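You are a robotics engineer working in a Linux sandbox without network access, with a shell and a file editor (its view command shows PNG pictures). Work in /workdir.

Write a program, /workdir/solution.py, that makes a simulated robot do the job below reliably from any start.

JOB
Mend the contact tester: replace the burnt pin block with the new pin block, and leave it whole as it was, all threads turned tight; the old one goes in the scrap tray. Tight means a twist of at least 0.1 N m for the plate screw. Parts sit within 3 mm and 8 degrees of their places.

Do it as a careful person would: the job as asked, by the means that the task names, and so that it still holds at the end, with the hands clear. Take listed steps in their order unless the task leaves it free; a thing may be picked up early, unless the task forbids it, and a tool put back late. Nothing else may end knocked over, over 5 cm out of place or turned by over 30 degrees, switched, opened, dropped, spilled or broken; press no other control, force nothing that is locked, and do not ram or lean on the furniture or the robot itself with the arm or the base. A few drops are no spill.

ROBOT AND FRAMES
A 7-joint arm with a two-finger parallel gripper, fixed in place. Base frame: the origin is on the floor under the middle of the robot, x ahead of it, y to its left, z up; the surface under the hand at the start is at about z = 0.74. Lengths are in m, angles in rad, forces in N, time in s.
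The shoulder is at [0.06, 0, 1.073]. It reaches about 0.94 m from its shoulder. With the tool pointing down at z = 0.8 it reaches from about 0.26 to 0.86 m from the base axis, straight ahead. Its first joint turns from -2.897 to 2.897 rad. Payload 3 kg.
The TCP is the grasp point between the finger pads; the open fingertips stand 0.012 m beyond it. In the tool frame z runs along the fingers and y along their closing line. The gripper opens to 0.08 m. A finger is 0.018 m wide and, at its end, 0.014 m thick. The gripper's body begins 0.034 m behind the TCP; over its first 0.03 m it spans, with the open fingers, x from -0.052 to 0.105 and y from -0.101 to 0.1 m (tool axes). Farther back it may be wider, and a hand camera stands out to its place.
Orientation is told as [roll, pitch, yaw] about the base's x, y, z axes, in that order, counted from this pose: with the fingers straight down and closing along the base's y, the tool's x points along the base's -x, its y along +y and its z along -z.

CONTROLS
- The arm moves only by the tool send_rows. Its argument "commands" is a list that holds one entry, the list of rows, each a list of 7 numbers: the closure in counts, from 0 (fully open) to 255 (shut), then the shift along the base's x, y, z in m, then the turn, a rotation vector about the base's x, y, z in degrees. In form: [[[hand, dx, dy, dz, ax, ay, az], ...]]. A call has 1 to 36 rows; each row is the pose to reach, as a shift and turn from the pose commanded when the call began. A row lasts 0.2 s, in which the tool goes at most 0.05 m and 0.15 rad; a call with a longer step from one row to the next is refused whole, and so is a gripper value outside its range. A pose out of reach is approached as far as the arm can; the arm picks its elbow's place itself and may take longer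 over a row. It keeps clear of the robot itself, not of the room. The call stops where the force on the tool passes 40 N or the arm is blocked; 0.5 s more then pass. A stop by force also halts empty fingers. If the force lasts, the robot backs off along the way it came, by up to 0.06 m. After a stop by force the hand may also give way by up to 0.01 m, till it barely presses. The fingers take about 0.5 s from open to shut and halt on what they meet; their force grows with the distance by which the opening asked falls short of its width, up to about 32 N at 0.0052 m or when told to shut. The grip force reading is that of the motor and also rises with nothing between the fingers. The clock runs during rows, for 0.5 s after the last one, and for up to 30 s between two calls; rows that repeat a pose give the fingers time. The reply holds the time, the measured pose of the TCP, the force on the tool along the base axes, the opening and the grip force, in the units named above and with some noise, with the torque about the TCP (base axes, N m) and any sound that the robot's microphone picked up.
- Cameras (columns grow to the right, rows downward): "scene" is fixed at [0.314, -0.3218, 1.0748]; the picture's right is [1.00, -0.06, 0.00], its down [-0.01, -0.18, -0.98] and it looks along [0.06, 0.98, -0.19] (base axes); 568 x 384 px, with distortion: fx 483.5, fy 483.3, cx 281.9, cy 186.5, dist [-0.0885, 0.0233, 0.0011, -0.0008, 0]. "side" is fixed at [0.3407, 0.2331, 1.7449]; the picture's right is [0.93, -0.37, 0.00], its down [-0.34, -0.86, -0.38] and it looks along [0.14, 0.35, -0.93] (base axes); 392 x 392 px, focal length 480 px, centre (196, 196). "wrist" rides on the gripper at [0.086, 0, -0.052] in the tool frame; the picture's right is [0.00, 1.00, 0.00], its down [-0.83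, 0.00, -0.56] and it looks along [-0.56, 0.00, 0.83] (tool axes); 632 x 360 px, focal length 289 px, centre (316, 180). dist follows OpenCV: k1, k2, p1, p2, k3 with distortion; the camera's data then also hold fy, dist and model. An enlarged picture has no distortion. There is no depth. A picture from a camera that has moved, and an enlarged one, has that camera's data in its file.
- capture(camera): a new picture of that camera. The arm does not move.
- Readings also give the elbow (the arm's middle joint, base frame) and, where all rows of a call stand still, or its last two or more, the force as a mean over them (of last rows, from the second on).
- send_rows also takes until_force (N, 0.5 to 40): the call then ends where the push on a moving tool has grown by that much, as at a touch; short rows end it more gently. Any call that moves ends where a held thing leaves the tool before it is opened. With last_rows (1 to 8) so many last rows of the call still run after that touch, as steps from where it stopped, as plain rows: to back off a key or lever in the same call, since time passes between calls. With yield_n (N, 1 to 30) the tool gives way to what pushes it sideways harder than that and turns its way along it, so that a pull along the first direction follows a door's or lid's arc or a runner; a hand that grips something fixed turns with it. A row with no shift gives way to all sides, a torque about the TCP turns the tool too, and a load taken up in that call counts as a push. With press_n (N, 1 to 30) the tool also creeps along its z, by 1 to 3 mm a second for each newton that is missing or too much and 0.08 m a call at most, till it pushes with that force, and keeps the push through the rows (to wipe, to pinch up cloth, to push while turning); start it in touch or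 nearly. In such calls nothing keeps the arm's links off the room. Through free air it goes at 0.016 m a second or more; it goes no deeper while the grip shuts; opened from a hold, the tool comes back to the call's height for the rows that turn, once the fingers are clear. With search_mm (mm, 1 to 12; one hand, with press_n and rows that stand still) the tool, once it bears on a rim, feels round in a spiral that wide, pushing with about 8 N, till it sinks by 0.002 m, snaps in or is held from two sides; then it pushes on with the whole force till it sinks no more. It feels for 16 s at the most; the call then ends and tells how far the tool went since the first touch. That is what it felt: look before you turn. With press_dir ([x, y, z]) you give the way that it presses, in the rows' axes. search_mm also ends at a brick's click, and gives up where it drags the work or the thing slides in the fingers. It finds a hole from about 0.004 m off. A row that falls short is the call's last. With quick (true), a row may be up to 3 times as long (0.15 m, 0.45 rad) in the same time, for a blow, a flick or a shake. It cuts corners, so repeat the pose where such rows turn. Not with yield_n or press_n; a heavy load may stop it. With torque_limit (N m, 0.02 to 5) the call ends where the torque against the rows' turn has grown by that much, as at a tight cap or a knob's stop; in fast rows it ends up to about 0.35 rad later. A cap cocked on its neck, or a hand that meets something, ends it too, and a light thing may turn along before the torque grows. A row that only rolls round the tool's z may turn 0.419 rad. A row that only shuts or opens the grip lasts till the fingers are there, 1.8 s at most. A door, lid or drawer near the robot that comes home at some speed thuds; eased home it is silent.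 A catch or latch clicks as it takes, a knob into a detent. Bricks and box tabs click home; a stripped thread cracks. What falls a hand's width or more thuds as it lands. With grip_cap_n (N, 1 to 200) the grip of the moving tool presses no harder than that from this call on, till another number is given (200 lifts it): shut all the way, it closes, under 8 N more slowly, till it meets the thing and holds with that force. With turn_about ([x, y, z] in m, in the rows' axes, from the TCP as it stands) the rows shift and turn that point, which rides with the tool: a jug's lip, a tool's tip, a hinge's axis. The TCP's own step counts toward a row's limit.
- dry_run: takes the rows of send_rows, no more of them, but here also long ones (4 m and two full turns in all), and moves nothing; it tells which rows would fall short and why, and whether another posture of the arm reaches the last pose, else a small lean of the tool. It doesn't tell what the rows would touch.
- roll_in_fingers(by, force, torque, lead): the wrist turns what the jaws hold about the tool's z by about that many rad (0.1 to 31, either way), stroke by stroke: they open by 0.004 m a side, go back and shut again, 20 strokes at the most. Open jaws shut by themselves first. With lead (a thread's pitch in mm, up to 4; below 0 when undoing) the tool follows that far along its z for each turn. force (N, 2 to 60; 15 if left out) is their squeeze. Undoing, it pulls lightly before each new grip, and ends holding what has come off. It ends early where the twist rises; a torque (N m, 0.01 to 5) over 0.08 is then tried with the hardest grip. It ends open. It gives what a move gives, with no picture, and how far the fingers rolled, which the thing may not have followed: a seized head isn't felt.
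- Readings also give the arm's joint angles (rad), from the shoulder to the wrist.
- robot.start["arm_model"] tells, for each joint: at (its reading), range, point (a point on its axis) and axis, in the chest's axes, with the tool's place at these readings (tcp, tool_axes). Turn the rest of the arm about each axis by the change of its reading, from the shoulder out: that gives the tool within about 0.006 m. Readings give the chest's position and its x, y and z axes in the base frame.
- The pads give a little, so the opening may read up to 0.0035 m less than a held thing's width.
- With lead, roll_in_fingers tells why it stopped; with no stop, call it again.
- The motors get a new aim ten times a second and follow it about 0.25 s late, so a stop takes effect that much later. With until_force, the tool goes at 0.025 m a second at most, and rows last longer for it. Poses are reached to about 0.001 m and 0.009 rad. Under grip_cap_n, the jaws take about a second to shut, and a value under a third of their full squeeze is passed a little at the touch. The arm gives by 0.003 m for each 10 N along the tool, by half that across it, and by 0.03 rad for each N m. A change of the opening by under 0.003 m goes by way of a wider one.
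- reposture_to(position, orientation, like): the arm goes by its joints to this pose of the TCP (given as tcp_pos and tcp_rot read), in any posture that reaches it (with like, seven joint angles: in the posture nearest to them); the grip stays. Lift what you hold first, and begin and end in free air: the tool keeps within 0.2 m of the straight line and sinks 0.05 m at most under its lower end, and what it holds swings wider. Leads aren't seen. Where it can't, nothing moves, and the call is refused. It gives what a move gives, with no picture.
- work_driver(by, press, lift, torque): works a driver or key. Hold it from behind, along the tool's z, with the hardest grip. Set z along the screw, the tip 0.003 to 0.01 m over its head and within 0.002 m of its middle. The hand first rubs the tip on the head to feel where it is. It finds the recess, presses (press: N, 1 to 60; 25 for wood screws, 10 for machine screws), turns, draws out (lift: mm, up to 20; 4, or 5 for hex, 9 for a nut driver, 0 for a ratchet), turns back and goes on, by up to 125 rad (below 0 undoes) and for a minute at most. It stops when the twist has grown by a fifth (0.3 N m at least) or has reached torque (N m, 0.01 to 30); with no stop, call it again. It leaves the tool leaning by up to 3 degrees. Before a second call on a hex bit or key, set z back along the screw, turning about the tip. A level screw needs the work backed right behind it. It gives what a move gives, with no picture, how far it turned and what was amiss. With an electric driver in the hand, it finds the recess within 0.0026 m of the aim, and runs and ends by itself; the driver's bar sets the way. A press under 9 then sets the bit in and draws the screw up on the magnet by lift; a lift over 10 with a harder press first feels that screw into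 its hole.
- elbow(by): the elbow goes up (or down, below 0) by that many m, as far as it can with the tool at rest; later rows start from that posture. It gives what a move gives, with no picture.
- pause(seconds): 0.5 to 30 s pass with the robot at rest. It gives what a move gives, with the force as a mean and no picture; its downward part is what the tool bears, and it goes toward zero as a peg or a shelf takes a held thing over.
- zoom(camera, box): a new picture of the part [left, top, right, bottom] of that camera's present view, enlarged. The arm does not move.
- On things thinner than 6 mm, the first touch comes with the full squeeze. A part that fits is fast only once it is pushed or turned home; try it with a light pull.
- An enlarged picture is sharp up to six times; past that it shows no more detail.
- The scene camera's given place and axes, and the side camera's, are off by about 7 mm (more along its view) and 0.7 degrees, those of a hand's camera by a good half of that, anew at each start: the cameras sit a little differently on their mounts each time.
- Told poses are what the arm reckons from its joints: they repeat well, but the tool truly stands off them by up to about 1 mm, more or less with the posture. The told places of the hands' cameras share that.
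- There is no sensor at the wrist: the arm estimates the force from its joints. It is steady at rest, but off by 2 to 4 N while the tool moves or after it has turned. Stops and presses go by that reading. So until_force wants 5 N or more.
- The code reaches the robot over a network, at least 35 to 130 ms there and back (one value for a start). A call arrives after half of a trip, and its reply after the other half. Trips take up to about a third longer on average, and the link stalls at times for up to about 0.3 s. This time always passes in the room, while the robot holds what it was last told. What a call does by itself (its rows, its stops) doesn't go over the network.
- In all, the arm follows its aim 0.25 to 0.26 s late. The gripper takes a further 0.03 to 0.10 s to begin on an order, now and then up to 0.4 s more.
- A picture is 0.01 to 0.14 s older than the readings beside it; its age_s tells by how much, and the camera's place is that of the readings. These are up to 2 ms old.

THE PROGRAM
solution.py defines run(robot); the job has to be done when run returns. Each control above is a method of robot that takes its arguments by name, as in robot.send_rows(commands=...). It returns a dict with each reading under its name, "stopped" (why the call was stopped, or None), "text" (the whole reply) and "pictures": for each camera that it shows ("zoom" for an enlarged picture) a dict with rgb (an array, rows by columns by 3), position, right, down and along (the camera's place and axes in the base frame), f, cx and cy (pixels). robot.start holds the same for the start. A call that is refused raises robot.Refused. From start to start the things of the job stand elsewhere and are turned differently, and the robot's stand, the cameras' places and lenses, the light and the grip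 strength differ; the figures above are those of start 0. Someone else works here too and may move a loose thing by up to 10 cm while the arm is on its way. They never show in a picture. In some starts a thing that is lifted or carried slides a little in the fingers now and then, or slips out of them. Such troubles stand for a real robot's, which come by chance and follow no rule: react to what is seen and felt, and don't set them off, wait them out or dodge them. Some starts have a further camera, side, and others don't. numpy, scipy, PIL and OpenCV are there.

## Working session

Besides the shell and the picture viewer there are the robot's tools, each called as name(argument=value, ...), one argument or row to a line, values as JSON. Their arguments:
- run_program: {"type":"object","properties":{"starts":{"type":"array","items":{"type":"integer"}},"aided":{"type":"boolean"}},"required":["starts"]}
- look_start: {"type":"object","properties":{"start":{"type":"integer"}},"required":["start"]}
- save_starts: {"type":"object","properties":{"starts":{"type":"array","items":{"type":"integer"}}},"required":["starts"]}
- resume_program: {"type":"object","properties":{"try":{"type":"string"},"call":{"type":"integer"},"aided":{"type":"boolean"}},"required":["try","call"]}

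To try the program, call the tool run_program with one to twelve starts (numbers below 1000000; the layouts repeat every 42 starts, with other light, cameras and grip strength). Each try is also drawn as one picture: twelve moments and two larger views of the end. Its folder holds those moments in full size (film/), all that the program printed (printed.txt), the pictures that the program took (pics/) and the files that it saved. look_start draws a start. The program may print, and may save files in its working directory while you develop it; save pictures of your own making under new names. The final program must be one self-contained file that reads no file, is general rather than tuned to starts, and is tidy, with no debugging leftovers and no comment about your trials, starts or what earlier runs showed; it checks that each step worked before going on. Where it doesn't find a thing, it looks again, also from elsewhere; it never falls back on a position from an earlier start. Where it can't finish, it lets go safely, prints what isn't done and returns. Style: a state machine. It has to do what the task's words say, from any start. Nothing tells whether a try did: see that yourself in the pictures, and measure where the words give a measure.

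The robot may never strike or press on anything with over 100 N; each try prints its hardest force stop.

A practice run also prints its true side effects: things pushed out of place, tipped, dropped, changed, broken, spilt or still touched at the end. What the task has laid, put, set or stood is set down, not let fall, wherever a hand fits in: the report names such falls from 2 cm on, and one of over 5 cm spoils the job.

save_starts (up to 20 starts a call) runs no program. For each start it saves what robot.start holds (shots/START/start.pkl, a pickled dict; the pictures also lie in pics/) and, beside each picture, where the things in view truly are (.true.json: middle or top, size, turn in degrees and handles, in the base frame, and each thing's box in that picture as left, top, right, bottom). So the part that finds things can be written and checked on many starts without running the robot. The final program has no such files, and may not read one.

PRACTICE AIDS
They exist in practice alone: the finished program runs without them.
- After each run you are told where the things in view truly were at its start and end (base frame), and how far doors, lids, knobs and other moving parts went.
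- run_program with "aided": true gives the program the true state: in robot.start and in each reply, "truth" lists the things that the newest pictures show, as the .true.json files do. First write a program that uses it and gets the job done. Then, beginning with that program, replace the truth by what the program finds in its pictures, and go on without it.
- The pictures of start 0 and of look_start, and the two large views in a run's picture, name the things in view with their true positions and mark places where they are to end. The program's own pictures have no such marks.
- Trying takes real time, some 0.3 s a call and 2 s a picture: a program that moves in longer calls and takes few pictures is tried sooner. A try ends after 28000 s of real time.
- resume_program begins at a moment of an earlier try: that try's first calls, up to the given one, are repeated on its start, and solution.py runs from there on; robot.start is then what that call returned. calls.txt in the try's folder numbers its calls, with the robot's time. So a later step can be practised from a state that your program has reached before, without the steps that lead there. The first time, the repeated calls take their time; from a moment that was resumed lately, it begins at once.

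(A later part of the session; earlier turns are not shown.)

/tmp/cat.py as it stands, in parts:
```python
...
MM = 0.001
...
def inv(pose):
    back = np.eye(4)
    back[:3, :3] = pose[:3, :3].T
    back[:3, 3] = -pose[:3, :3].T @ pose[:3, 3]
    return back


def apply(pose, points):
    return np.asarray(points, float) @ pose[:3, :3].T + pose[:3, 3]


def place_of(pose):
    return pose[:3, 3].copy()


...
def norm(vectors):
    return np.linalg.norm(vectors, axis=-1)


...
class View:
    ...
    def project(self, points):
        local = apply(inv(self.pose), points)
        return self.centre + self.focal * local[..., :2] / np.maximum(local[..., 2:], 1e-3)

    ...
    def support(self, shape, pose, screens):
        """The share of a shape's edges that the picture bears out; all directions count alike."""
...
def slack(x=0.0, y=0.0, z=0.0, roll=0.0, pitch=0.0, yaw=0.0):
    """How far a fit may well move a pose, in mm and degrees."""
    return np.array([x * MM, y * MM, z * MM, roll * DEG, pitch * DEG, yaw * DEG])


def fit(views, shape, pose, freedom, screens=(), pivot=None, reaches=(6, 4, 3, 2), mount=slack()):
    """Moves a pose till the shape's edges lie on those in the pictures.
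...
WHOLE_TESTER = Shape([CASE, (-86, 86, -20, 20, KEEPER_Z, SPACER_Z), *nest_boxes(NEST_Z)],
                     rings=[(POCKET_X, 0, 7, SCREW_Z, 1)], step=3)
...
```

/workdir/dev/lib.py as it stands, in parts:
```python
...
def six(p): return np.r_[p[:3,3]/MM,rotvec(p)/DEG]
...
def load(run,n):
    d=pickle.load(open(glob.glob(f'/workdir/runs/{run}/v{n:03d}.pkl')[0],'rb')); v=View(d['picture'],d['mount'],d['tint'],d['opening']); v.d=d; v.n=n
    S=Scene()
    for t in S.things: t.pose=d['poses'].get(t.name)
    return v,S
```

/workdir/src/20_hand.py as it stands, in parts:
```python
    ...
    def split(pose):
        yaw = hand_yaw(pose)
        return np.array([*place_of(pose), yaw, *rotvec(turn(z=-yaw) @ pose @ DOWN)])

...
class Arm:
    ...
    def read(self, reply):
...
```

```bash
cd /workdir && cat src/90_job.py; cat dev/wrap.py
```

```text
# ---------------------------------------------------------------- the job

class State(Enum):
    """The job's states in their order, then the detours. Each is run by Job's method of that name."""

    FIND_TESTER = "find the tester"
    MAP_TABLE = "find the tools and the tray"
    CALIBRATE = "measure the tester closely"
    FIND_NEW_BLOCK = "find the new pin block"
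    UNDO_SCREWS = "undo the plate screws"
    STOW_DRIVER = "stand the driver in its rack"
    CHECK_LOOSE = "see that the screws are loose"
    SET_TO_DRIVE = "set the driver to drive in"
    TAKE_APART = "take off the nest plate, the spacers and the keeper plate"
    SCRAP_BURNT_BLOCK = "put the burnt pin block in the scrap tray"
    PUT_TOGETHER = "fit the new pin block, the keeper plate, the spacers and the nest plate"
    CHECK_SCREWS = "see that the screws stand in their threads"
    TIGHTEN_SCREWS = "tighten the plate screws"
    RETURN_DRIVER = "put the driver back as it stood"
    INSPECT = "inspect the work"
    DONE = "done"
    RAKE_PART = "push a part out into the open"
    STOW_RAKE = "put the driver away and look at the pushed part"
    TURN_PART = "set a part down the right way"
    FETCH_SCREW = "put a fallen screw back into the nest plate"
    RIGHT_SCREWS = "let leaning screws hang straight again"


STAGES = list(State)[:list(State).index(State.DONE)]


class Job:
    """The state machine. A state gives the next one; after a setback it is entered again."""

    TRIES, MOST_STEPS = 6, 70
    SIDES = (1, -1)

    def __init__(self, robot):
        self.robot = robot
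        self.scene = scene = Scene()
        self.arm = arm = Arm(robot)
        self.eye = Eye(robot, arm)
        self.pilot = Pilot(scene, arm)
        self.lookout = Lookout(scene, arm, self.eye, self.pilot)
        self.handler = Handler(scene, arm, self.pilot, self.lookout)
        self.driver = Screwdriver(scene, arm, self.eye, self.pilot, self.lookout, self.handler)
        self.rake = Rake(scene, arm, self.pilot, self.handler)
        self.views = []
        self.stage, self.awkward, self.setbacks = State.FIND_TESTER, None, 0
        self.tight_heads, self.lifts = {}, dict.fromkeys(self.SIDES, 0.0)
        self.to_undo, self.to_tighten, self.amiss = list(self.SIDES), list(self.SIDES), []
        self.to_remove = [scene.nest, *scene.spacers, scene.keeper]
        self.to_fit = [scene.fresh, scene.keeper, *scene.spacers, scene.nest]

    def run(self):
        state = self.stage
        for _ in range(self.MOST_STEPS):
            state = self.step(state)
            if state is State.DONE:
                print("The contact tester is mended.")
                return
            if self.setbacks == self.TRIES:
                break
        self.give_up()

    def step(self, state):
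        if state in STAGES:
            self.stage = state
        try:
            if self.setbacks:
                self.back_off()
            state, self.setbacks = getattr(self, state.name.lower())(), 0
        except (Setback, self.robot.Refused) as trouble:
            print(f"Trying to {state.value}: {trouble}.")
            self.setbacks += 1
            if isinstance(trouble, Awkward) and trouble.thing is not self.scene.driver:
                self.awkward = trouble.thing
                handy = state in STAGES and self.pilot.can_take(self.awkward, self.awkward.pose)
                return State.TURN_PART if handy else State.RAKE_PART
        return state

    def back_off(self):
        if self.pilot.leeway(self.arm.pose, self.arm.opening) < 3 * MM:
            self.arm.feel(raised(self.arm.pose, HOVER), 12, creep=0)

    def put_away(self):
        if self.arm.held is self.scene.driver:
            self.driver.put_back(self.driver.first_yaw)
        elif self.arm.held:
            self.handler.park(self.arm.held)

    def give_up(self):
        """Lets go as safely as it can, and tells what is left undone."""
        for way in (self.back_off, self.put_away, self.handler.unload):
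            with suppress(Setback, self.robot.Refused):
                way()
        print("Not done:", "; ".join(state.value for state in STAGES[STAGES.index(self.stage):]) + ".")

    def measure_lifts(self):
        self.lifts = {side: self.lookout.screw_lift(side) - self.tight_heads[side] for side in self.SIDES}

    def is_scrapped(self):
        x, y, z = np.abs(apply(inv(self.scene.tray.pose), self.scene.burnt.middle())) / MM
        return x < 35 and y < 28 and z < 24

    def align(self, view, reaches):
        """Fits the tester and the camera's mount to all the pictures so far."""
        self.views.append(view)
        self.scene.set_tester(fit(self.views, WHOLE_TESTER, self.scene.base.pose, slack(20, 20, 3, 0, 0, 5),
                                  reaches=reaches, mount=slack(5, 5, 5, 0.6, 0.6, 0.6)))
        self.eye.mount = inv(view.told) @ view.pose

    # The states

    def find_tester(self):
        tester = Thing("tester", WHOLE_TESTER, "blue", core=(0, 0, SCREW_Z))
        blue = self.eye.coloured_places(tester.colour, TABLE + tester.core[2])
        bearing = bearing_of(np.median([*blue[norm(blue - SHOULDER) < REACH], place_of(self.arm.pose)], axis=0))
        place = apply(flat(*SHOULDER, bearing), (0.45 - 0.02 * self.setbacks, 0, 0.11))
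        for yaw, pitch in [(0, 28), (35, 40), (-35, 40), (75, 45), (-75, 45)]:
            self.lookout.go(camera_pose(place, bearing + yaw * DEG, pitch * DEG), WIDEST)
            view = self.eye.wide()
            found = best_of(self.scene.find(view, tester, slack(10, 10, 8, 0, 0, 6)))
            if found.support > SURE:
                self.scene.set_tester(found.pose)
                self.views = [view]
                return State.MAP_TABLE
        raise Setback("the tester is not to be seen")

    def map_table(self):
        scene = self.scene
        front = self.lookout.overview(*FRONT)
        self.align(front, (12, 8, 5, 3, 2))
        bare = front.project(apply(scene.bench, grid(0.1, 0.3, 0.02) - [0.2, 0, 0]))
        self.eye.tint = chroma(np.median(front.rgb[front.index(bare)], axis=0))
        for place in OVERVIEWS:
            view = self.lookout.overview(*place)
            self.align(view, (12, 8, 5, 3, 2))
            if scene.rack.pose is None:
                scene.rack.pose = best_of(scene.find(view, Thing("rack", FULL_RACK, "red", core=(0, 0, 172)))).pose
            if scene.rack.pose is not None:
                scene.driver.pose = self.driver.upright(self.driver.outward())
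                for thing in (scene.tray, scene.leaflet, scene.stand):
                    if thing.pose is None:
                        thing.pose = best_of(scene.find(view, thing)).pose
                if scene.leaflet.pose is not None:
                    break
        if scene.rack.pose is None:
            raise Setback("the electric driver is not to be seen")
        return State.CALIBRATE

    def calibrate(self):
        scene = self.scene
        self.views = self.views[:3]
        for yaw, pitch, distance in [(0, 59, 0.19), (-50, 34, 0.18), (0, 34, 0.16), (90, 15, 0.18), (125, 34, 0.19)]:
            middle = apply(scene.base.pose, (0, 0, POST_TOP * MM))
            self.lookout.face(middle, yaw_of(scene.bench) + yaw * DEG, pitch * DEG, distance)
            self.align(self.eye.close(scene.nest.box(10 * MM)), (24, 16, 10, 6, 3, 2))
        if np.median([view.support(WHOLE_TESTER, scene.base.pose, ()) for view in self.views]) < SURE:
            raise Setback("the pictures of the tester do not agree")
        self.tight_heads = {side: self.lookout.screw_lift(side) for side in self.SIDES}
        return State.FIND_NEW_BLOCK

    def find_new_block(self):
        scene = self.scene
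        view = self.lookout.overview(*BACK)
        for thing in (scene.rack, scene.leaflet, scene.stand):
            found = NO_FIT if thing.pose is None else scene.refind(view, thing, thing.pose)
            if found.support > LIKELY:
                thing.pose = found.pose
        scene.driver.pose = self.driver.upright(self.driver.outward())
        self.lookout.still_there(scene.tray)
        self.lookout.search(scene.fresh)
        return State.UNDO_SCREWS

    def undo_screws(self):
        side = self.to_undo[0]
        self.driver.take("red")
        self.driver.undo(side, self.lifts[side], self.setbacks)
        self.to_undo.pop(0)
        return State.UNDO_SCREWS if self.to_undo else State.STOW_DRIVER

    def stow_driver(self):
        self.driver.put_back(self.driver.outward() + np.pi)
        return State.CHECK_LOOSE

    def check_loose(self):
        self.measure_lifts()
        self.to_undo = [side for side in self.SIDES if self.lifts[side] < (SCREW_TRAVEL - 1.2) * MM]
        return State.UNDO_SCREWS if self.to_undo else State.SET_TO_DRIVE

    def set_to_drive(self):
        self.driver.push_in("green")
        return State.TAKE_APART

    def take_apart(self):
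        part = self.to_remove[0]
        if not self.handler.park(part):
            raise Setback(f"the {part.name} is not where it was set down")
        self.to_remove.pop(0)
        return State.TAKE_APART if self.to_remove else State.SCRAP_BURNT_BLOCK

    def scrap_burnt_block(self):
        burnt, tray = self.scene.burnt, self.scene.tray
        goals = [(3 * tilt_of(rest), flat(0, 0, TRAY_FLOOR * MM, yaw * DEG) @ rest)
                 for rest, yaw in product(burnt.rests, range(0, 360, 30))]
        try:
            self.handler.move(burnt, tray, goals)
        except Awkward:
            if not self.is_scrapped():
                raise
        if not self.is_scrapped():
            raise Setback("the burnt pin block is not in the tray")
        return State.PUT_TOGETHER if self.to_fit else State.INSPECT

    def put_together(self):
        scene, part = self.scene, self.to_fit[0]
        seat = scene.seats[part]
        ways_up = [seat, part.reversals(seat)[0]] if part in scene.spacers else [seat]
        goals = [(0.0, way @ turn(z=yaw)) for way in ways_up
                 for yaw in np.arange(0, 359 * DEG, max(part.period, 45 * DEG))]
        depth = 6 * MM if part is scene.fresh else (POST_TOP + 6 * (part is scene.nest)) * MM - seat[2, 3]
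        if not self.handler.move(part, scene.base, goals, depth):
            raise Setback(f"the {part.name} does not sit in its place")
        self.to_fit.pop(0)
        return State.PUT_TOGETHER if self.to_fit else State.CHECK_SCREWS

    def check_screws(self):
        strays = {side: self.lookout.screw_stray(side) for side in self.SIDES}
        self.amiss = [side for side in self.SIDES if strays[side] == np.inf]
        if self.amiss:
            return State.FETCH_SCREW
        self.amiss = [side for side in self.SIDES if strays[side] > 2.2 * MM]
        if not self.amiss:
            self.measure_lifts()
            self.amiss = [side for side in self.SIDES if self.lifts[side] > (SCREW_TRAVEL + 2.8) * MM]
        return State.RIGHT_SCREWS if self.amiss else State.TIGHTEN_SCREWS

    def tighten_screws(self):
        side = self.to_tighten[0]
        self.driver.take("green")
        self.driver.tighten(side, self.lifts[side], self.setbacks)
        self.to_tighten.pop(0)
        return State.TIGHTEN_SCREWS if self.to_tighten else State.RETURN_DRIVER

    def return_driver(self):
        self.driver.turn_to(self.driver.first_yaw)
        return State.INSPECT

    def inspect(self):
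        scene = self.scene
        self.measure_lifts()
        self.to_tighten = [side for side in self.SIDES if self.lifts[side] > 1.5 * MM]
        if self.to_tighten:
            return State.TIGHTEN_SCREWS
        self.lookout.know(scene.tray)
        self.lookout.face(scene.tray.middle(), yaw_of(scene.bench), 15 * DEG, 0.25)
        for thing in (scene.tray, scene.burnt):
            self.lookout.still_there(thing)
        if not self.is_scrapped():
            return State.SCRAP_BURNT_BLOCK
        self.lookout.overview(*FRONT)
        return State.DONE

    def rake_part(self):
        self.driver.take("green")
        self.rake.push(self.awkward)
        return State.STOW_RAKE

    def stow_rake(self):
        self.driver.put_back(self.driver.outward() + np.pi)
        if not self.lookout.measure(self.awkward, self.awkward.pose):
            self.awkward.lose()
        return self.stage

    def turn_part(self):
        self.handler.park(self.awkward)
        return self.stage

    def fetch_screw(self):
        scene, screw = self.scene, self.scene.screw
        seat = shift(self.amiss[0] * POST_X * MM, 0, (SCREW_Z + SCREW_TRAVEL - SHANK) * MM)
        if screw.pose is None and not self.lookout.hunt(screw, place_of(scene.base.pose @ seat), 0.04):
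            screw.last_place = None
        goals = [(0.3 * height, raised(seat, height * MM) @ turn(z=yaw))
                 for height, yaw in product((1, 3.5, 6, 8.5), spread(np.pi, 15 * DEG))]
        self.handler.put(screw, scene.base, goals, 12 * MM)
        screw.lose()
        return self.stage

    def right_screws(self):
        """Lifts the nest plate only as far as a screw that its thread already holds allows."""
        nest = self.scene.nest
        seat = self.scene.base.pose @ self.scene.seats[nest]
        right, left = (13 * MM if side in self.amiss else 5 * MM for side in self.SIDES)
        tipped = raised(seat, (left + right) / 2) @ turn(y=(left - right) / (2 * POST_X * MM))
        if self.setbacks:
            self.to_fit = [nest]
            return State.PUT_TOGETHER
        self.handler.rock(nest, [raised(seat, 4.5 * MM), tipped, raised(seat, 4.5 * MM), seat])
        return self.stage


def run(robot):
    Job(robot).run()


# ======== dev wrapper
import time, pickle, traceback, os
np.set_printoptions(precision=1, suppress=True, linewidth=250)
_L = open('log.txt', 'w'); _J = [None]; _N = [0]; _T = [0]; _C = [0]; _TR = [None]
def _log(*a): print('%6.1f' % _T[0], *a, file=_L, flush=True)
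def _rel(p):
    b = _J[0].scene.base.pose if _J[0] else None
    return p if b is None else inv(b) @ p
def _p(p):
    if p is None: return 'None'
    q = _rel(p); y = yaw_of(q); return '%s y%.1f l%s' % (place_of(q) / MM, y / DEG, rotvec(q @ turn(z=-y))[:2] / DEG)
def _wrap(cls, name):
    def deco(f):
        old = getattr(cls, name); setattr(cls, name, lambda s, *a, **k: f(old, s, *a, **k))
    return deco
@_wrap(Arm, 'read')
def _(old, s, r):
    old(s, r); _T[0] = r['time_s']
    _log('   ', _p(s.pose @ DOWN), 'F', s.force, 'T%.2f o%.1f' % (s.twist, s.opening / MM), r.get('heard') or '', (s.stopped or '')[:150])
@_wrap(Arm, 'send')
def _(old, s, poses, **k):
    _log('  >', _p(poses[-1] @ DOWN), len(poses), k or '', 'gap%.0f' % (s.gap / MM))
    if _T[0] > LIMIT: raise SystemError('too long')
    return old(s, poses, **k)
class _R:
    def __init__(s, r): s.r = r
    def __getattr__(s, n): return getattr(s.r, n)
    def capture(s, **k): r = s.r.capture(**k); _TR[0] = r.get('truth'); return r
    def zoom(s, **k): r = s.r.zoom(**k); _TR[0] = r.get('truth'); return r
@_wrap(Eye, 'develop')
def _(old, s, pic):
    v = old(s, pic); _N[0] += 1; v.n = _N[0]; sc = _J[0].scene
    pickle.dump(dict(picture=pic, mount=s.mount, tint=s.tint, opening=s.arm.opening, truth=_TR[0], hold=s.arm.hold, held=s.arm.held and s.arm.held.name,
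                     poses={t.name: t.pose for t in sc.things}), open('v%03d.pkl' % v.n, 'wb'))
    _log('PIC', v.n, 'f%.0f' % v.focal, 'bias', (place_of(s.arm.pose) - place_of(s.arm.told)) / MM); return v
@_wrap(Scene, 'best_fit')
def _(old, s, v, th, *a, **k):
    f = old(s, v, th, *a, **k); _log('FIT', v.n, th.name, '%.2f' % f.support, _p(f.pose)); return f
@_wrap(Lookout, 'check_hold')
def _(old, s, *a):
    h = s.arm.hold; r = old(s, *a); d = s.arm.hold @ inv(h)
    _log('HOLD', s.arm.held.name, place_of(d) / MM, rotvec(d) / DEG, 'origin', (place_of(s.arm.hold) - place_of(h)) / MM); return r
def _trace(cls, name, show=lambda s, r: r):
    @_wrap(cls, name)
    def _(old, s, *a, **k):
        t = time.process_time(); r = old(s, *a, **k); _log(name.upper(), show(s, r), 'cpu%.1f' % (time.process_time() - t)); return r
_trace(Lookout, 'screw_head', lambda s, r: r is not None and s.scene.base.pose[:3, :3].T @ r / MM)
_trace(Screwdriver, 'locate', lambda s, r: (_p(s.thing.pose), s.bar_out, _p(s.scene.rack.pose)))
_trace(Screwdriver, 'tip_height', lambda s, r: ('%.2f' % (r / MM), _p(s.thing.pose), s.arm.twist))
_trace(Pilot, 'choose_grasp', lambda s, r: (place_of(r[0]) / MM, yaw_of(r[0] @ DOWN) // DEG, tilt_of(r[0] @ DOWN) // DEG, r[1:]))
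_trace(Handler, 'lower', lambda s, r: (s.arm.held.name, _p(s.arm.held.pose)))
for _s in set(State) - {State.DONE}: _trace(Job, _s.name.lower(), lambda s, r: '=> STATE ' + r.name)
_si = Setback.__init__
def _init(s, *a): _log('SETBACK', *a); _si(s, *a)
Setback.__init__ = _init
LIMIT = 2500
def run(robot):
    t = time.time(); _J[0] = j = Job(_R(robot))
    try: j.run()
    except Exception: print(traceback.format_exc()[-900:])
    print('sim %.0f real %.0f cpu %.0f pics %d' % (_T[0], time.time() - t, time.process_time(), _N[0]))
_trace(Hunt, 'run', lambda s, r: ('HUNT %.2f' % r.support, _p(r.pose)))
_trace(Scene, 'right_way_round', lambda s, r: ('%.2f' % r.support, _p(r.pose)))
```

```bash
cd /workdir/dev && cat lib.py t33.py ed.py && python t33.py 025_37 1 2 3 4 5 6 7 8 && python t33.py 025_38 1 2 3 4 5 6 7 8; ls ../runs | tail -30
```

```text
import pickle,glob,time,sys,os
def _src(upto): return ''.join(open(f).read() for f in sorted(glob.glob('/workdir/src/*.py')) if int(os.path.basename(f)[:2])<=upto)
open('/tmp/cat.py','w').write(_src(99)); exec(compile(_src(99),'/tmp/cat.py','exec'))
np.set_printoptions(precision=2,suppress=True,linewidth=200)
def sets():
    for f in sorted(glob.glob('/workdir/runs/01[45]_*/all.pkl')): yield f.split('/')[-2][9:],pickle.load(open(f,'rb'))
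def mkview(d,mount=np.eye(4),tint=np.array([.05,.2])): return View(d['picture'],mount,tint,d['opening'])
def six(p): return np.r_[p[:3,3]/MM,rotvec(p)/DEG]
def paint(v,bodies,screens=(),label='',sc=1,mask=None):
    im=v.rgb[...,::-1].clip(0,255).astype(np.uint8).copy()
    if mask is not None: im[mask]=im[mask]//2+np.array([0,127,0],np.uint8)
    im=cv2.resize(im,None,fx=sc,fy=sc,interpolation=cv2.INTER_CUBIC)
    for sh,po in bodies:
        if po is None: continue
        for a in (v.outline(sh,po,[s for s in screens if s[1] is not po])[1]+.5)*sc-.5: cv2.circle(im,tuple(np.round(a*8).astype(int)),6,(255,0,255),-1,cv2.LINE_AA,3)
    cv2.putText(im,label,(3,12),0,.4,(0,255,255));return im
def sheet(ims,n=3,out='a'):
    ims=list(ims)
    while len(ims)%n: ims.append(ims[0]*0)
    cv2.imwrite(f'/workdir/pics/{out}.png',np.vstack([np.hstack(ims[i:i+n]) for i in range(0,len(ims),n)]))
MO=np.eye(4);MO[:3]=np.c_[(0,1,0),(-.8269,0,-.5624),(-.5624,0,.8269),CAMERA_PLACE]
def old(run,name,mount=np.eye(4),opening=.08):
    d=pickle.load(open(glob.glob(f'/workdir/runs/{run}*/{name}.pkl')[0],'rb'))
    v=View(d,mount,np.array([.07,.2]),opening); v.T=flat(*d['c'][:2],TABLE,-45*DEG); v.name=name; v.truth=d['truth']; return v
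def oldcal(run):
    vs=[old(run,f'cal{i}') for i in range(5)]+[old(run,'over0')]+([old(run,'t0')] if run=='004' else [])
    T=fit(vs,WHOLE_TESTER,vs[0].T,slack(5,5,.3,0,0,2),mount=slack(5,5,5,.6,.6,.6),reaches=(24,16,10,6,3,2,2))
    return inv(vs[0].told)@vs[0].pose,T
def misfit(vs,sh,P,scr=()):
    o=[]
    for v in vs:
        _,px,n=v.outline(sh,P,scr);a,f=v.edge_offsets(px,n,4);o.append(np.where(f,a,3))
    o=np.concatenate(o);return np.mean(o**2/(1+o**2))
def load(run,n):
    d=pickle.load(open(glob.glob(f'/workdir/runs/{run}/v{n:03d}.pkl')[0],'rb')); v=View(d['picture'],d['mount'],d['tint'],d['opening']); v.d=d; v.n=n
    S=Scene()
    for t in S.things: t.pose=d['poses'].get(t.name)
    return v,S
from lib import *
# replay the calibration of a run
run=sys.argv[1].replace('_','_start'); ns=[int(x) for x in sys.argv[2:]]
v,S=load(run,ns[-1]+1); mount=v.d['mount']; vs=[]
for n in ns:
    v,_=load(run,n); v.pose=v.told@mount; vs.append(v)
print(six(mount),[round(v.support(WHOLE_TESTER,S.base.pose,()),2) for v in vs])
def sub(p,*pairs):
    import glob
    p=glob.glob('/workdir/src/'+p+'*')[0]; s=open(p).read()
    for a,b in pairs:
        assert s.count(a)==1,(p,a,s.count(a)); s=s.replace(a,b)
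    open(p,'w').write(s)
def cut(p,a,b,new):
    import glob
    p=glob.glob('/workdir/src/'+p+'*')[0]; s=open(p).read()
    assert s.count(a)==1,(a,s.count(a)); i=s.index(a); j=s.index(b,i+1) if b else len(s)
    open(p,'w').write(s[:i]+new+s[j:])
[-36.84  -0.98  -1.16  -0.35  -0.05  -0.31] [np.float64(0.78), np.float64(0.84), np.float64(0.69), np.float64(0.86), np.float64(0.06), np.float64(0.75), np.float64(0.08), np.float64(0.06)]
[ 0.57 -0.42 -3.85  0.18 -0.67  0.29] [np.float64(0.65), np.float64(0.75), np.float64(0.67), np.float64(0.85), np.float64(0.7), np.float64(0.76), np.float64(0.82), np.float64(0.73)]
023_start36
023_start38
023_start39
023_start4
023_start5
023_start7
024_start10
024_start18
024_start37
024_start38
024_start5
024_start6
024_start8
024_start9
025_start37
025_start38
025_start53
025_start54
025_start55
025_start56
025_start57
025_start59
025_start6
025_start61
025_start63
025_start8
026_start17
026_start21
026_start5
026_start8
```

```bash
cd /workdir/dev && cat > t34.py <<'E'
from lib import *
# mount history in a run
for run in sorted(glob.glob('/workdir/runs/02[3-6]_start*')):
    r=os.path.basename(run); out=[]
    for n in range(2,11):
        try: d=pickle.load(open(f'{run}/v{n:03d}.pkl','rb'))
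        except Exception: break
        out.append('%s'%np.round(place_of(d['mount'])/MM).astype(int))
    print(r,*out)
E
python t34.py
```

```text
023_start16 [0 0 0] [ 0  2 -2] [ 2  0 -7] [ 5 -1 -6] [ 2  1 -5] [ 2  1 -5] [ 2  1 -5] [ 2  1 -5] [ 2  1 -5]
023_start18 [0 0 0] [ 0  3 -1] [-1  0 -1] [-2  1 -1] [ 2  2 -1] [ 3  1 -1] [ 3  1 -1] [ 3  1 -1] [ 3  1 -1]
023_start20 [0 0 0] [0 0 1] [ 0 -5  1] [-2 -2  0] [ 1 -1  1] [ 1 -1  1] [ 1 -1  0] [ 1 -1  0] [ 1 -1  0]
023_start22 [0 0 0] [ 0  0 -6] [ 0  0 -7] [ 1  3 -8] [-3  3 -8] [-4  3 -8] [-4  3 -8] [-4  3 -8] [-4  3 -8]
023_start34 [0 0 0] [ 0  1 -5] [ 1 -1 -8] [ 0 -3 -9] [ 2 -3 -9] [ 2 -2 -9] [ 2 -2 -9] [ 2 -2 -9] [ 2 -2 -9]
023_start35 [0 0 0] [0 2 1] [0 1 2] [1 2 2] [4 3 1] [4 3 1] [4 3 1] [4 3 1] [4 3 1]
023_start36 [0 0 0] [0 1 3] [ 0 -2  3] [-2 -2  2] [ 1 -3  2] [ 1 -2  2] [ 1 -2  2] [ 1 -2  2] [ 1 -2  2]
023_start38 [0 0 0] [ 4 -1  0] [ 2 -1 -3] [ 1 -2 -3] [ 1 -1 -3] [ 1  0 -4] [ 1  0 -4] [ 1  0 -4] [ 1  0 -4]
023_start39 [0 0 0] [ 0  1 -1] [ 0 -2  0] [ 0 -2 -1] [-1 -2 -1] [-2 -1 -2] [-1 -1 -2] [-1  0 -2] [-1  0 -2]
023_start4 [0 0 0] [ 0  4 -3] [-1  1 -2] [-3  0 -2] [ 0  1 -2] [ 0  1 -2] [ 0  1 -2] [ 0  1 -2] [ 0  1 -2]
023_start5 [0 0 0] [ 0  3 -3] [ 0  2 -3] [ 0  1 -4] [ 0  1 -4] [ 0  2 -4] [ 0  3 -5] [ 0  3 -5] [ 0  3 -5]
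023_start7 [0 0 0] [0 0 5] [ 0 -4  5] [ 1 -4  4] [ 0 -4  4] [-1 -3  3] [-1 -3  3] [-1 -3  3] [-1 -3  3]
024_start10 [0 0 0] [ 1 -1 -9] [ 2  1 -9] [  4   1 -11] [  4   1 -11] [  4   0 -11] [  3   1 -10] [  3   1 -11] [  3   1 -11]
024_start18 [0 0 0] [ 0  2 -1] [-1 -1 -1] [-3  1 -2] [ 2  2 -1] [ 3  1 -1] [ 3  1 -1] [ 3  2 -1] [ 3  2 -1]
024_start37 [0 0 0] [ 0 -2  0] [ 0 -4  1] [-1 -4  0] [ 0 -3 -1] [ 0 -3 -1] [ 0 -3 -1] [ 0 -3 -1] [ 0 -3 -1]
024_start38 [0 0 0] [4 0 0] [ 0 -1 -3] [ 0 -1 -4] [ 1 -1 -4] [ 1  0 -4] [ 1  0 -4] [ 1  0 -4] [ 1  0 -4]
024_start5 [0 0 0] [ 0  2 -3] [ 0  2 -3] [ 0  2 -4] [ 1  2 -4] [ 0  3 -5] [ 1  3 -5] [ 0  3 -5] [ 0  3 -5]
024_start6 [0 0 0] [0 0 0] [0 0 0] [0 0 0] [0 0 0] [0 0 0] [0 0 0] [0 0 0] [0 0 0]
024_start8 [0 0 0] [ 0 -1 -2] [ 0 -2 -1] [ 0  1 -2] [ 3  1 -2] [ 3  0 -1] [ 3  0 -2] [ 3  0 -2] [ 3  0 -2]
024_start9 [0 0 0] [ 0 -1 -1] [-1 -3 -3] [-4 -1 -3] [-1  0 -3] [-1  0 -3] [-1  0 -3] [-1  0 -3] [-1  0 -3]
025_start37 [0 0 0] [-2  0  5] [-9  0  3] [-26  -2   0] [-32   1   0] [-37  -2  -1] [-37  -1  -1] [-37  -1  -1] [-37  -1  -1]
025_start38 [0 0 0] [ 5  1 -2] [ 5 -1 -3] [ 5 -3 -3] [ 1 -1 -3] [ 1  0 -4] [ 1  0 -4] [ 1  0 -4] [ 1  0 -4]
025_start53 [0 0 0] [-4  0  0] [-2 -3  3] [-2 -4  2] [-2 -4  2] [-3 -3  1] [-2 -3  1] [-2 -3  1] [-2 -3  1]
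025_start54 [0 0 0] [ 0  2 -6] [ 2  1 -6] [ 6 -2 -7] [ 1 -1 -7] [ 0  0 -7] [ 0  0 -8] [ 0  0 -8] [ 0  0 -8]
025_start55 [0 0 0] [ 0 -1  0] [ 1 -3  0] [-2 -4 -1] [ 0 -4 -1] [-1 -3 -1] [-1 -3 -1] [-1 -3 -1] [-1 -3 -1]
025_start56 [0 0 0] [-3  2  4] [ 2 -2  7] [ 2 -1  6] [ 4 -1  6] [4 0 6] [4 0 6] [4 0 6] [4 0 6]
025_start57 [0 0 0] [ 0 -2 -2] [-1 -4 -2] [-1 -5 -3] [-3 -5 -3] [-3 -5 -3] [-3 -5 -3] [-3 -5 -3] [-3 -5 -3]
025_start59 [0 0 0] [-2  1  1] [ 2 -1  4] [ 2 -2  3] [ 1 -1  2] [1 0 2] [ 1 -1  2] [ 1 -1  2] [ 1 -1  2]
025_start6 [0 0 0] [ 8 -3 -7] [10 -5 -9] [ 10  -5 -10] [  6  -3 -10] [  6  -2 -11] [  6  -2 -11] [  6  -2 -11] [  6  -2 -11]
025_start61 [0 0 0] [0 4 1] [3 0 1] [ 4 -2  1] [2 1 1] [1 0 1] [1 0 2] [1 0 1] [1 0 1]
025_start63 [0 0 0] [-4  4  5] [-2  2  8] [0 1 7] [-3  3  6] [-3  2  6] [-3  2  6] [-3  2  7] [-3  2  7]
025_start8 [0 0 0] [ 0  1 -2] [ 3 -2 -1] [ 4  0 -2] [ 3  1 -2] [ 3  1 -2] [ 3  1 -2] [ 3  1 -2] [ 3  1 -2]
026_start17 [0 0 0] [ 4 -1 -2] [ 1 -1 -5] [ 0 -2 -6] [ 3 -2 -5] [ 2 -1 -6] [ 2 -1 -6] [ 2 -1 -6] [ 2 -1 -6]
026_start21 [0 0 0] [1 0 0] [ 3 -1  1] [ 3 -3  2] [ 0 -2  1] [ 0 -3  2] [ 1 -2  1] [ 1 -2  1] [ 1 -2  1]
026_start5 [0 0 0] [ 1  2 -2] [ 5  2 -2] [ 4  2 -3] [ 1  1 -4] [ 0  2 -4] [ 1  2 -4] [ 1  3 -4] [ 1  3 -4]
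026_start8 [0 0 0] [ 0  0 -2] [ 5 -2 -1] [ 6  0 -2] [ 3  0 -2] [ 3  1 -2] [ 3  1 -2] [ 3  1 -2] [ 3  1 -2]
```

```bash
cd /workdir/dev && cat > t35.py <<'E'
from lib import *
from multiprocessing import Pool
def one(run):
    r=os.path.basename(run)
    log=open(run+'/log.txt').read().split('\n')
    pics=[];cal=None;mp=None;ft=None
    for l in log:
        if ' PIC ' in l: pics.append(int(l.split()[2]))
        if 'FIND_TESTER =>' in l and ft is None: ft=pics[-1]
        if 'MAP_TABLE =>' in l and mp is None: mp=pics[-1]
    final=load(r,mp+6)[0].d['mount']
    base=load(r,ft+1)[1].base.pose
    mount=np.eye(4); views=[load(r,ft)[0]]; views[0].pose=views[0].told; out=[]
    def align(n,reaches,side):
        nonlocal base,mount
        v=load(r,n)[0]; v.pose=v.told@mount; views.append(v)
        before=v.project(apply(base,WHOLE_TESTER.corners))
        base=fit(views,WHOLE_TESTER,base,slack(20,20,3,0,0,5),reaches=reaches,mount=slack(side,5,5,.6,.6,.6))
        mount=inv(v.told)@v.pose
        out.append('%.0f'%norm(v.project(apply(base,WHOLE_TESTER.corners))-before).mean())
    for n in range(ft+1,mp+1): align(n,(12,8,5,3,2),0)
    for n in (2,1,3,4,5): align(mp+n,(24,16,10,6,3,2),5)
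    return '%s px %s %s final %s sup %s'%(r,' '.join(out),six(mount)[:3].round(1),six(final)[:3].round(1),np.array([v.support(WHOLE_TESTER,base,()) for v in views]))
with Pool(4) as p:
    for s in p.map(one,sorted(glob.glob('/workdir/runs/02[3-6]_start*'))): print(s)
E
nproc; time OMP_NUM_THREADS=1 python t35.py
```

```text
2
023_start16 px 2 2 4 6 0 0 1 [ 1.9  1.2 -5.2] final [ 1.9  1.2 -5.2] sup [0.64 0.76 0.59 0.7  0.81 0.72 0.83 0.71]
023_start18 px 0 1 3 1 1 1 1 [ 2.6  1.4 -0.7] final [ 2.6  1.4 -0.7] sup [0.64 0.76 0.66 0.78 0.83 0.72 0.76 0.71]
023_start20 px 1 1 5 1 0 0 1 [ 0.7 -1.4  0.5] final [ 0.7 -1.4  0.5] sup [0.65 0.78 0.73 0.79 0.82 0.76 0.81 0.73]
023_start22 px 2 0 9 3 0 1 0 [-3.9  3.3 -7.9] final [-3.9  3.3 -7.9] sup [0.7  0.78 0.72 0.77 0.81 0.78 0.8  0.69]
023_start34 px 2 1 3 2 1 0 0 [ 1.7 -1.9 -8.8] final [ 1.7 -1.9 -8.8] sup [0.72 0.8  0.71 0.74 0.86 0.8  0.78 0.75]
023_start35 px 1 0 6 1 1 1 1 [4.1 3.  1.1] final [4.1 3.  1.1] sup [0.68 0.76 0.73 0.85 0.83 0.76 0.84 0.72]
023_start36 px 1 0 1 2 1 0 0 [ 0.6 -1.5  1.6] final [ 0.6 -1.5  1.6] sup [0.71 0.76 0.74 0.81 0.81 0.75 0.79 0.77]
023_start38 px 3 1 2 1 1 1 1 [ 0.7 -0.4 -3.9] final [ 0.7 -0.4 -3.9] sup [0.71 0.72 0.7  0.73 0.87 0.74 0.79 0.73]
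023_start39 px 0 0 3 2 1 0 0 [-1.4 -0.5 -1.7] final [-1.4 -0.5 -1.7] sup [0.7  0.77 0.74 0.74 0.84 0.79 0.78 0.72]
023_start4 px 1 1 1 1 0 0 0 [-0.3  1.1 -2.4] final [-0.3  1.1 -2.4] sup [0.65 0.79 0.65 0.77 0.84 0.75 0.77 0.76]
023_start5 px 1 0 1 2 1 1 0 [ 0.4  2.8 -4.6] final [ 0.4  2.8 -4.6] sup [0.76 0.79 0.73 0.77 0.82 0.79 0.79 0.74]
023_start7 px 1 0 3 3 1 1 0 [-0.8 -2.7  3.2] final [-0.8 -2.7  3.2] sup [0.67 0.74 0.64 0.75 0.78 0.74 0.74 0.72]
024_start10 px 2 0 3 5 0 4 1 [  3.    0.7 -10.9] final [  3.    0.7 -10.9] sup [0.7  0.77 0.72 0.54 0.86 0.76 0.8  0.73]
024_start18 px 0 1 5 0 1 1 1 [ 2.7  1.6 -1. ] final [ 2.7  1.6 -1. ] sup [0.64 0.68 0.7  0.79 0.83 0.73 0.75 0.71]
024_start37 px 1 0 3 2 0 0 0 [ 0.1 -3.1 -1.3] final [ 0.1 -3.1 -1.3] sup [0.74 0.81 0.73 0.71 0.84 0.76 0.8  0.7 ]
024_start38 px 2 1 1 2 1 1 0 [ 0.7 -0.2 -4.1] final [ 0.7 -0.2 -4.1] sup [0.71 0.74 0.67 0.73 0.86 0.74 0.84 0.75]
024_start5 px 1 0 1 3 1 0 0 [ 0.5  3.1 -4.8] final [ 0.5  3.1 -4.8] sup [0.75 0.8  0.71 0.79 0.85 0.78 0.79 0.75]
024_start6 px 4 3 4 2 2 1 0 [  5.9  -1.4 -11.4] final [  5.9  -1.4 -11.4] sup [0.73 0.81 0.78 0.71 0.83 0.84 0.83 0.73]
024_start8 px 1 0 4 2 1 1 1 [ 3.   0.3 -1.5] final [ 3.   0.3 -1.5] sup [0.74 0.79 0.77 0.8  0.87 0.77 0.82 0.77]
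024_start9 px 1 1 4 2 0 1 0 [-1.2 -0.3 -2.9] final [-1.3 -0.3 -2.9] sup [0.71 0.83 0.76 0.8  0.85 0.73 0.81 0.78]
025_start37 px 1 0 12 10 1 0 0 [ 0.1 -2.6 -1.7] final [-36.8  -1.   -1.2] sup [0.53 0.78 0.65 0.79 0.85 0.76 0.77 0.68]
025_start38 px 1 1 1 2 1 1 0 [ 0.6 -0.4 -3.9] final [ 0.6 -0.4 -3.9] sup [0.65 0.75 0.67 0.7  0.86 0.76 0.82 0.73]
025_start53 px 0 0 6 2 1 1 0 [-2.1 -2.6  1.2] final [-2.1 -2.6  1.2] sup [0.7  0.78 0.69 0.67 0.82 0.74 0.82 0.73]
025_start54 px 2 1 4 4 1 0 0 [ 0.4  0.  -7.7] final [ 0.4  0.  -7.7] sup [0.71 0.8  0.68 0.74 0.84 0.77 0.81 0.78]
025_start55 px 1 0 2 2 1 0 0 [-1.  -2.6 -1.5] final [-1.  -2.6 -1.5] sup [0.7  0.78 0.76 0.73 0.82 0.72 0.83 0.73]
025_start56 px 1 1 4 3 0 0 0 [3.6 0.1 5.8] final [3.6 0.1 5.8] sup [0.7  0.76 0.78 0.82 0.85 0.74 0.78 0.77]
025_start57 px 1 1 6 2 0 1 0 [-3.1 -5.1 -2.8] final [-3.1 -5.1 -2.8] sup [0.68 0.75 0.75 0.75 0.82 0.79 0.79 0.74]
025_start59 px 0 1 3 2 0 1 1 [ 0.7 -0.6  1.8] final [ 0.7 -0.6  1.8] sup [0.71 0.79 0.75 0.81 0.84 0.73 0.73 0.75]
025_start6 px 3 1 8 2 1 0 0 [  6.2  -2.2 -10.8] final [  6.2  -2.2 -10.8] sup [0.65 0.79 0.77 0.72 0.82 0.82 0.83 0.77]
025_start61 px 1 1 2 3 1 1 1 [ 1.3 -0.3  1.5] final [ 1.3 -0.3  1.5] sup [0.66 0.78 0.66 0.8  0.63 0.76 0.76 0.76]
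025_start63 px 3 0 6 3 0 0 1 [-3.1  2.1  6.5] final [-3.1  2.1  6.5] sup [0.7  0.8  0.78 0.82 0.8  0.79 0.83 0.74]
025_start8 px 1 1 5 1 0 0 0 [ 2.9  1.2 -2.2] final [ 2.9  1.2 -2.2] sup [0.72 0.77 0.73 0.79 0.86 0.79 0.77 0.77]
026_start17 px 2 0 4 1 1 1 0 [ 2.2 -0.7 -6. ] final [ 2.2 -0.7 -6. ] sup [0.7  0.8  0.74 0.74 0.87 0.82 0.81 0.78]
026_start21 px 0 0 2 0 1 1 1 [ 0.5 -2.   1.5] final [ 0.5 -2.   1.5] sup [0.72 0.81 0.74 0.78 0.84 0.75 0.84 0.79]
026_start5 px 1 0 2 5 1 1 1 [ 0.6  2.5 -4.3] final [ 0.6  2.5 -4.3] sup [0.74 0.79 0.71 0.76 0.72 0.81 0.74 0.76]
026_start8 px 1 1 6 1 0 1 0 [ 2.8  0.7 -1.8] final [ 2.8  0.7 -1.8] sup [0.73 0.76 0.76 0.79 0.86 0.76 0.83 0.75]
real	0m35.240s
user	1m8.966s
sys	0m0.434s
```

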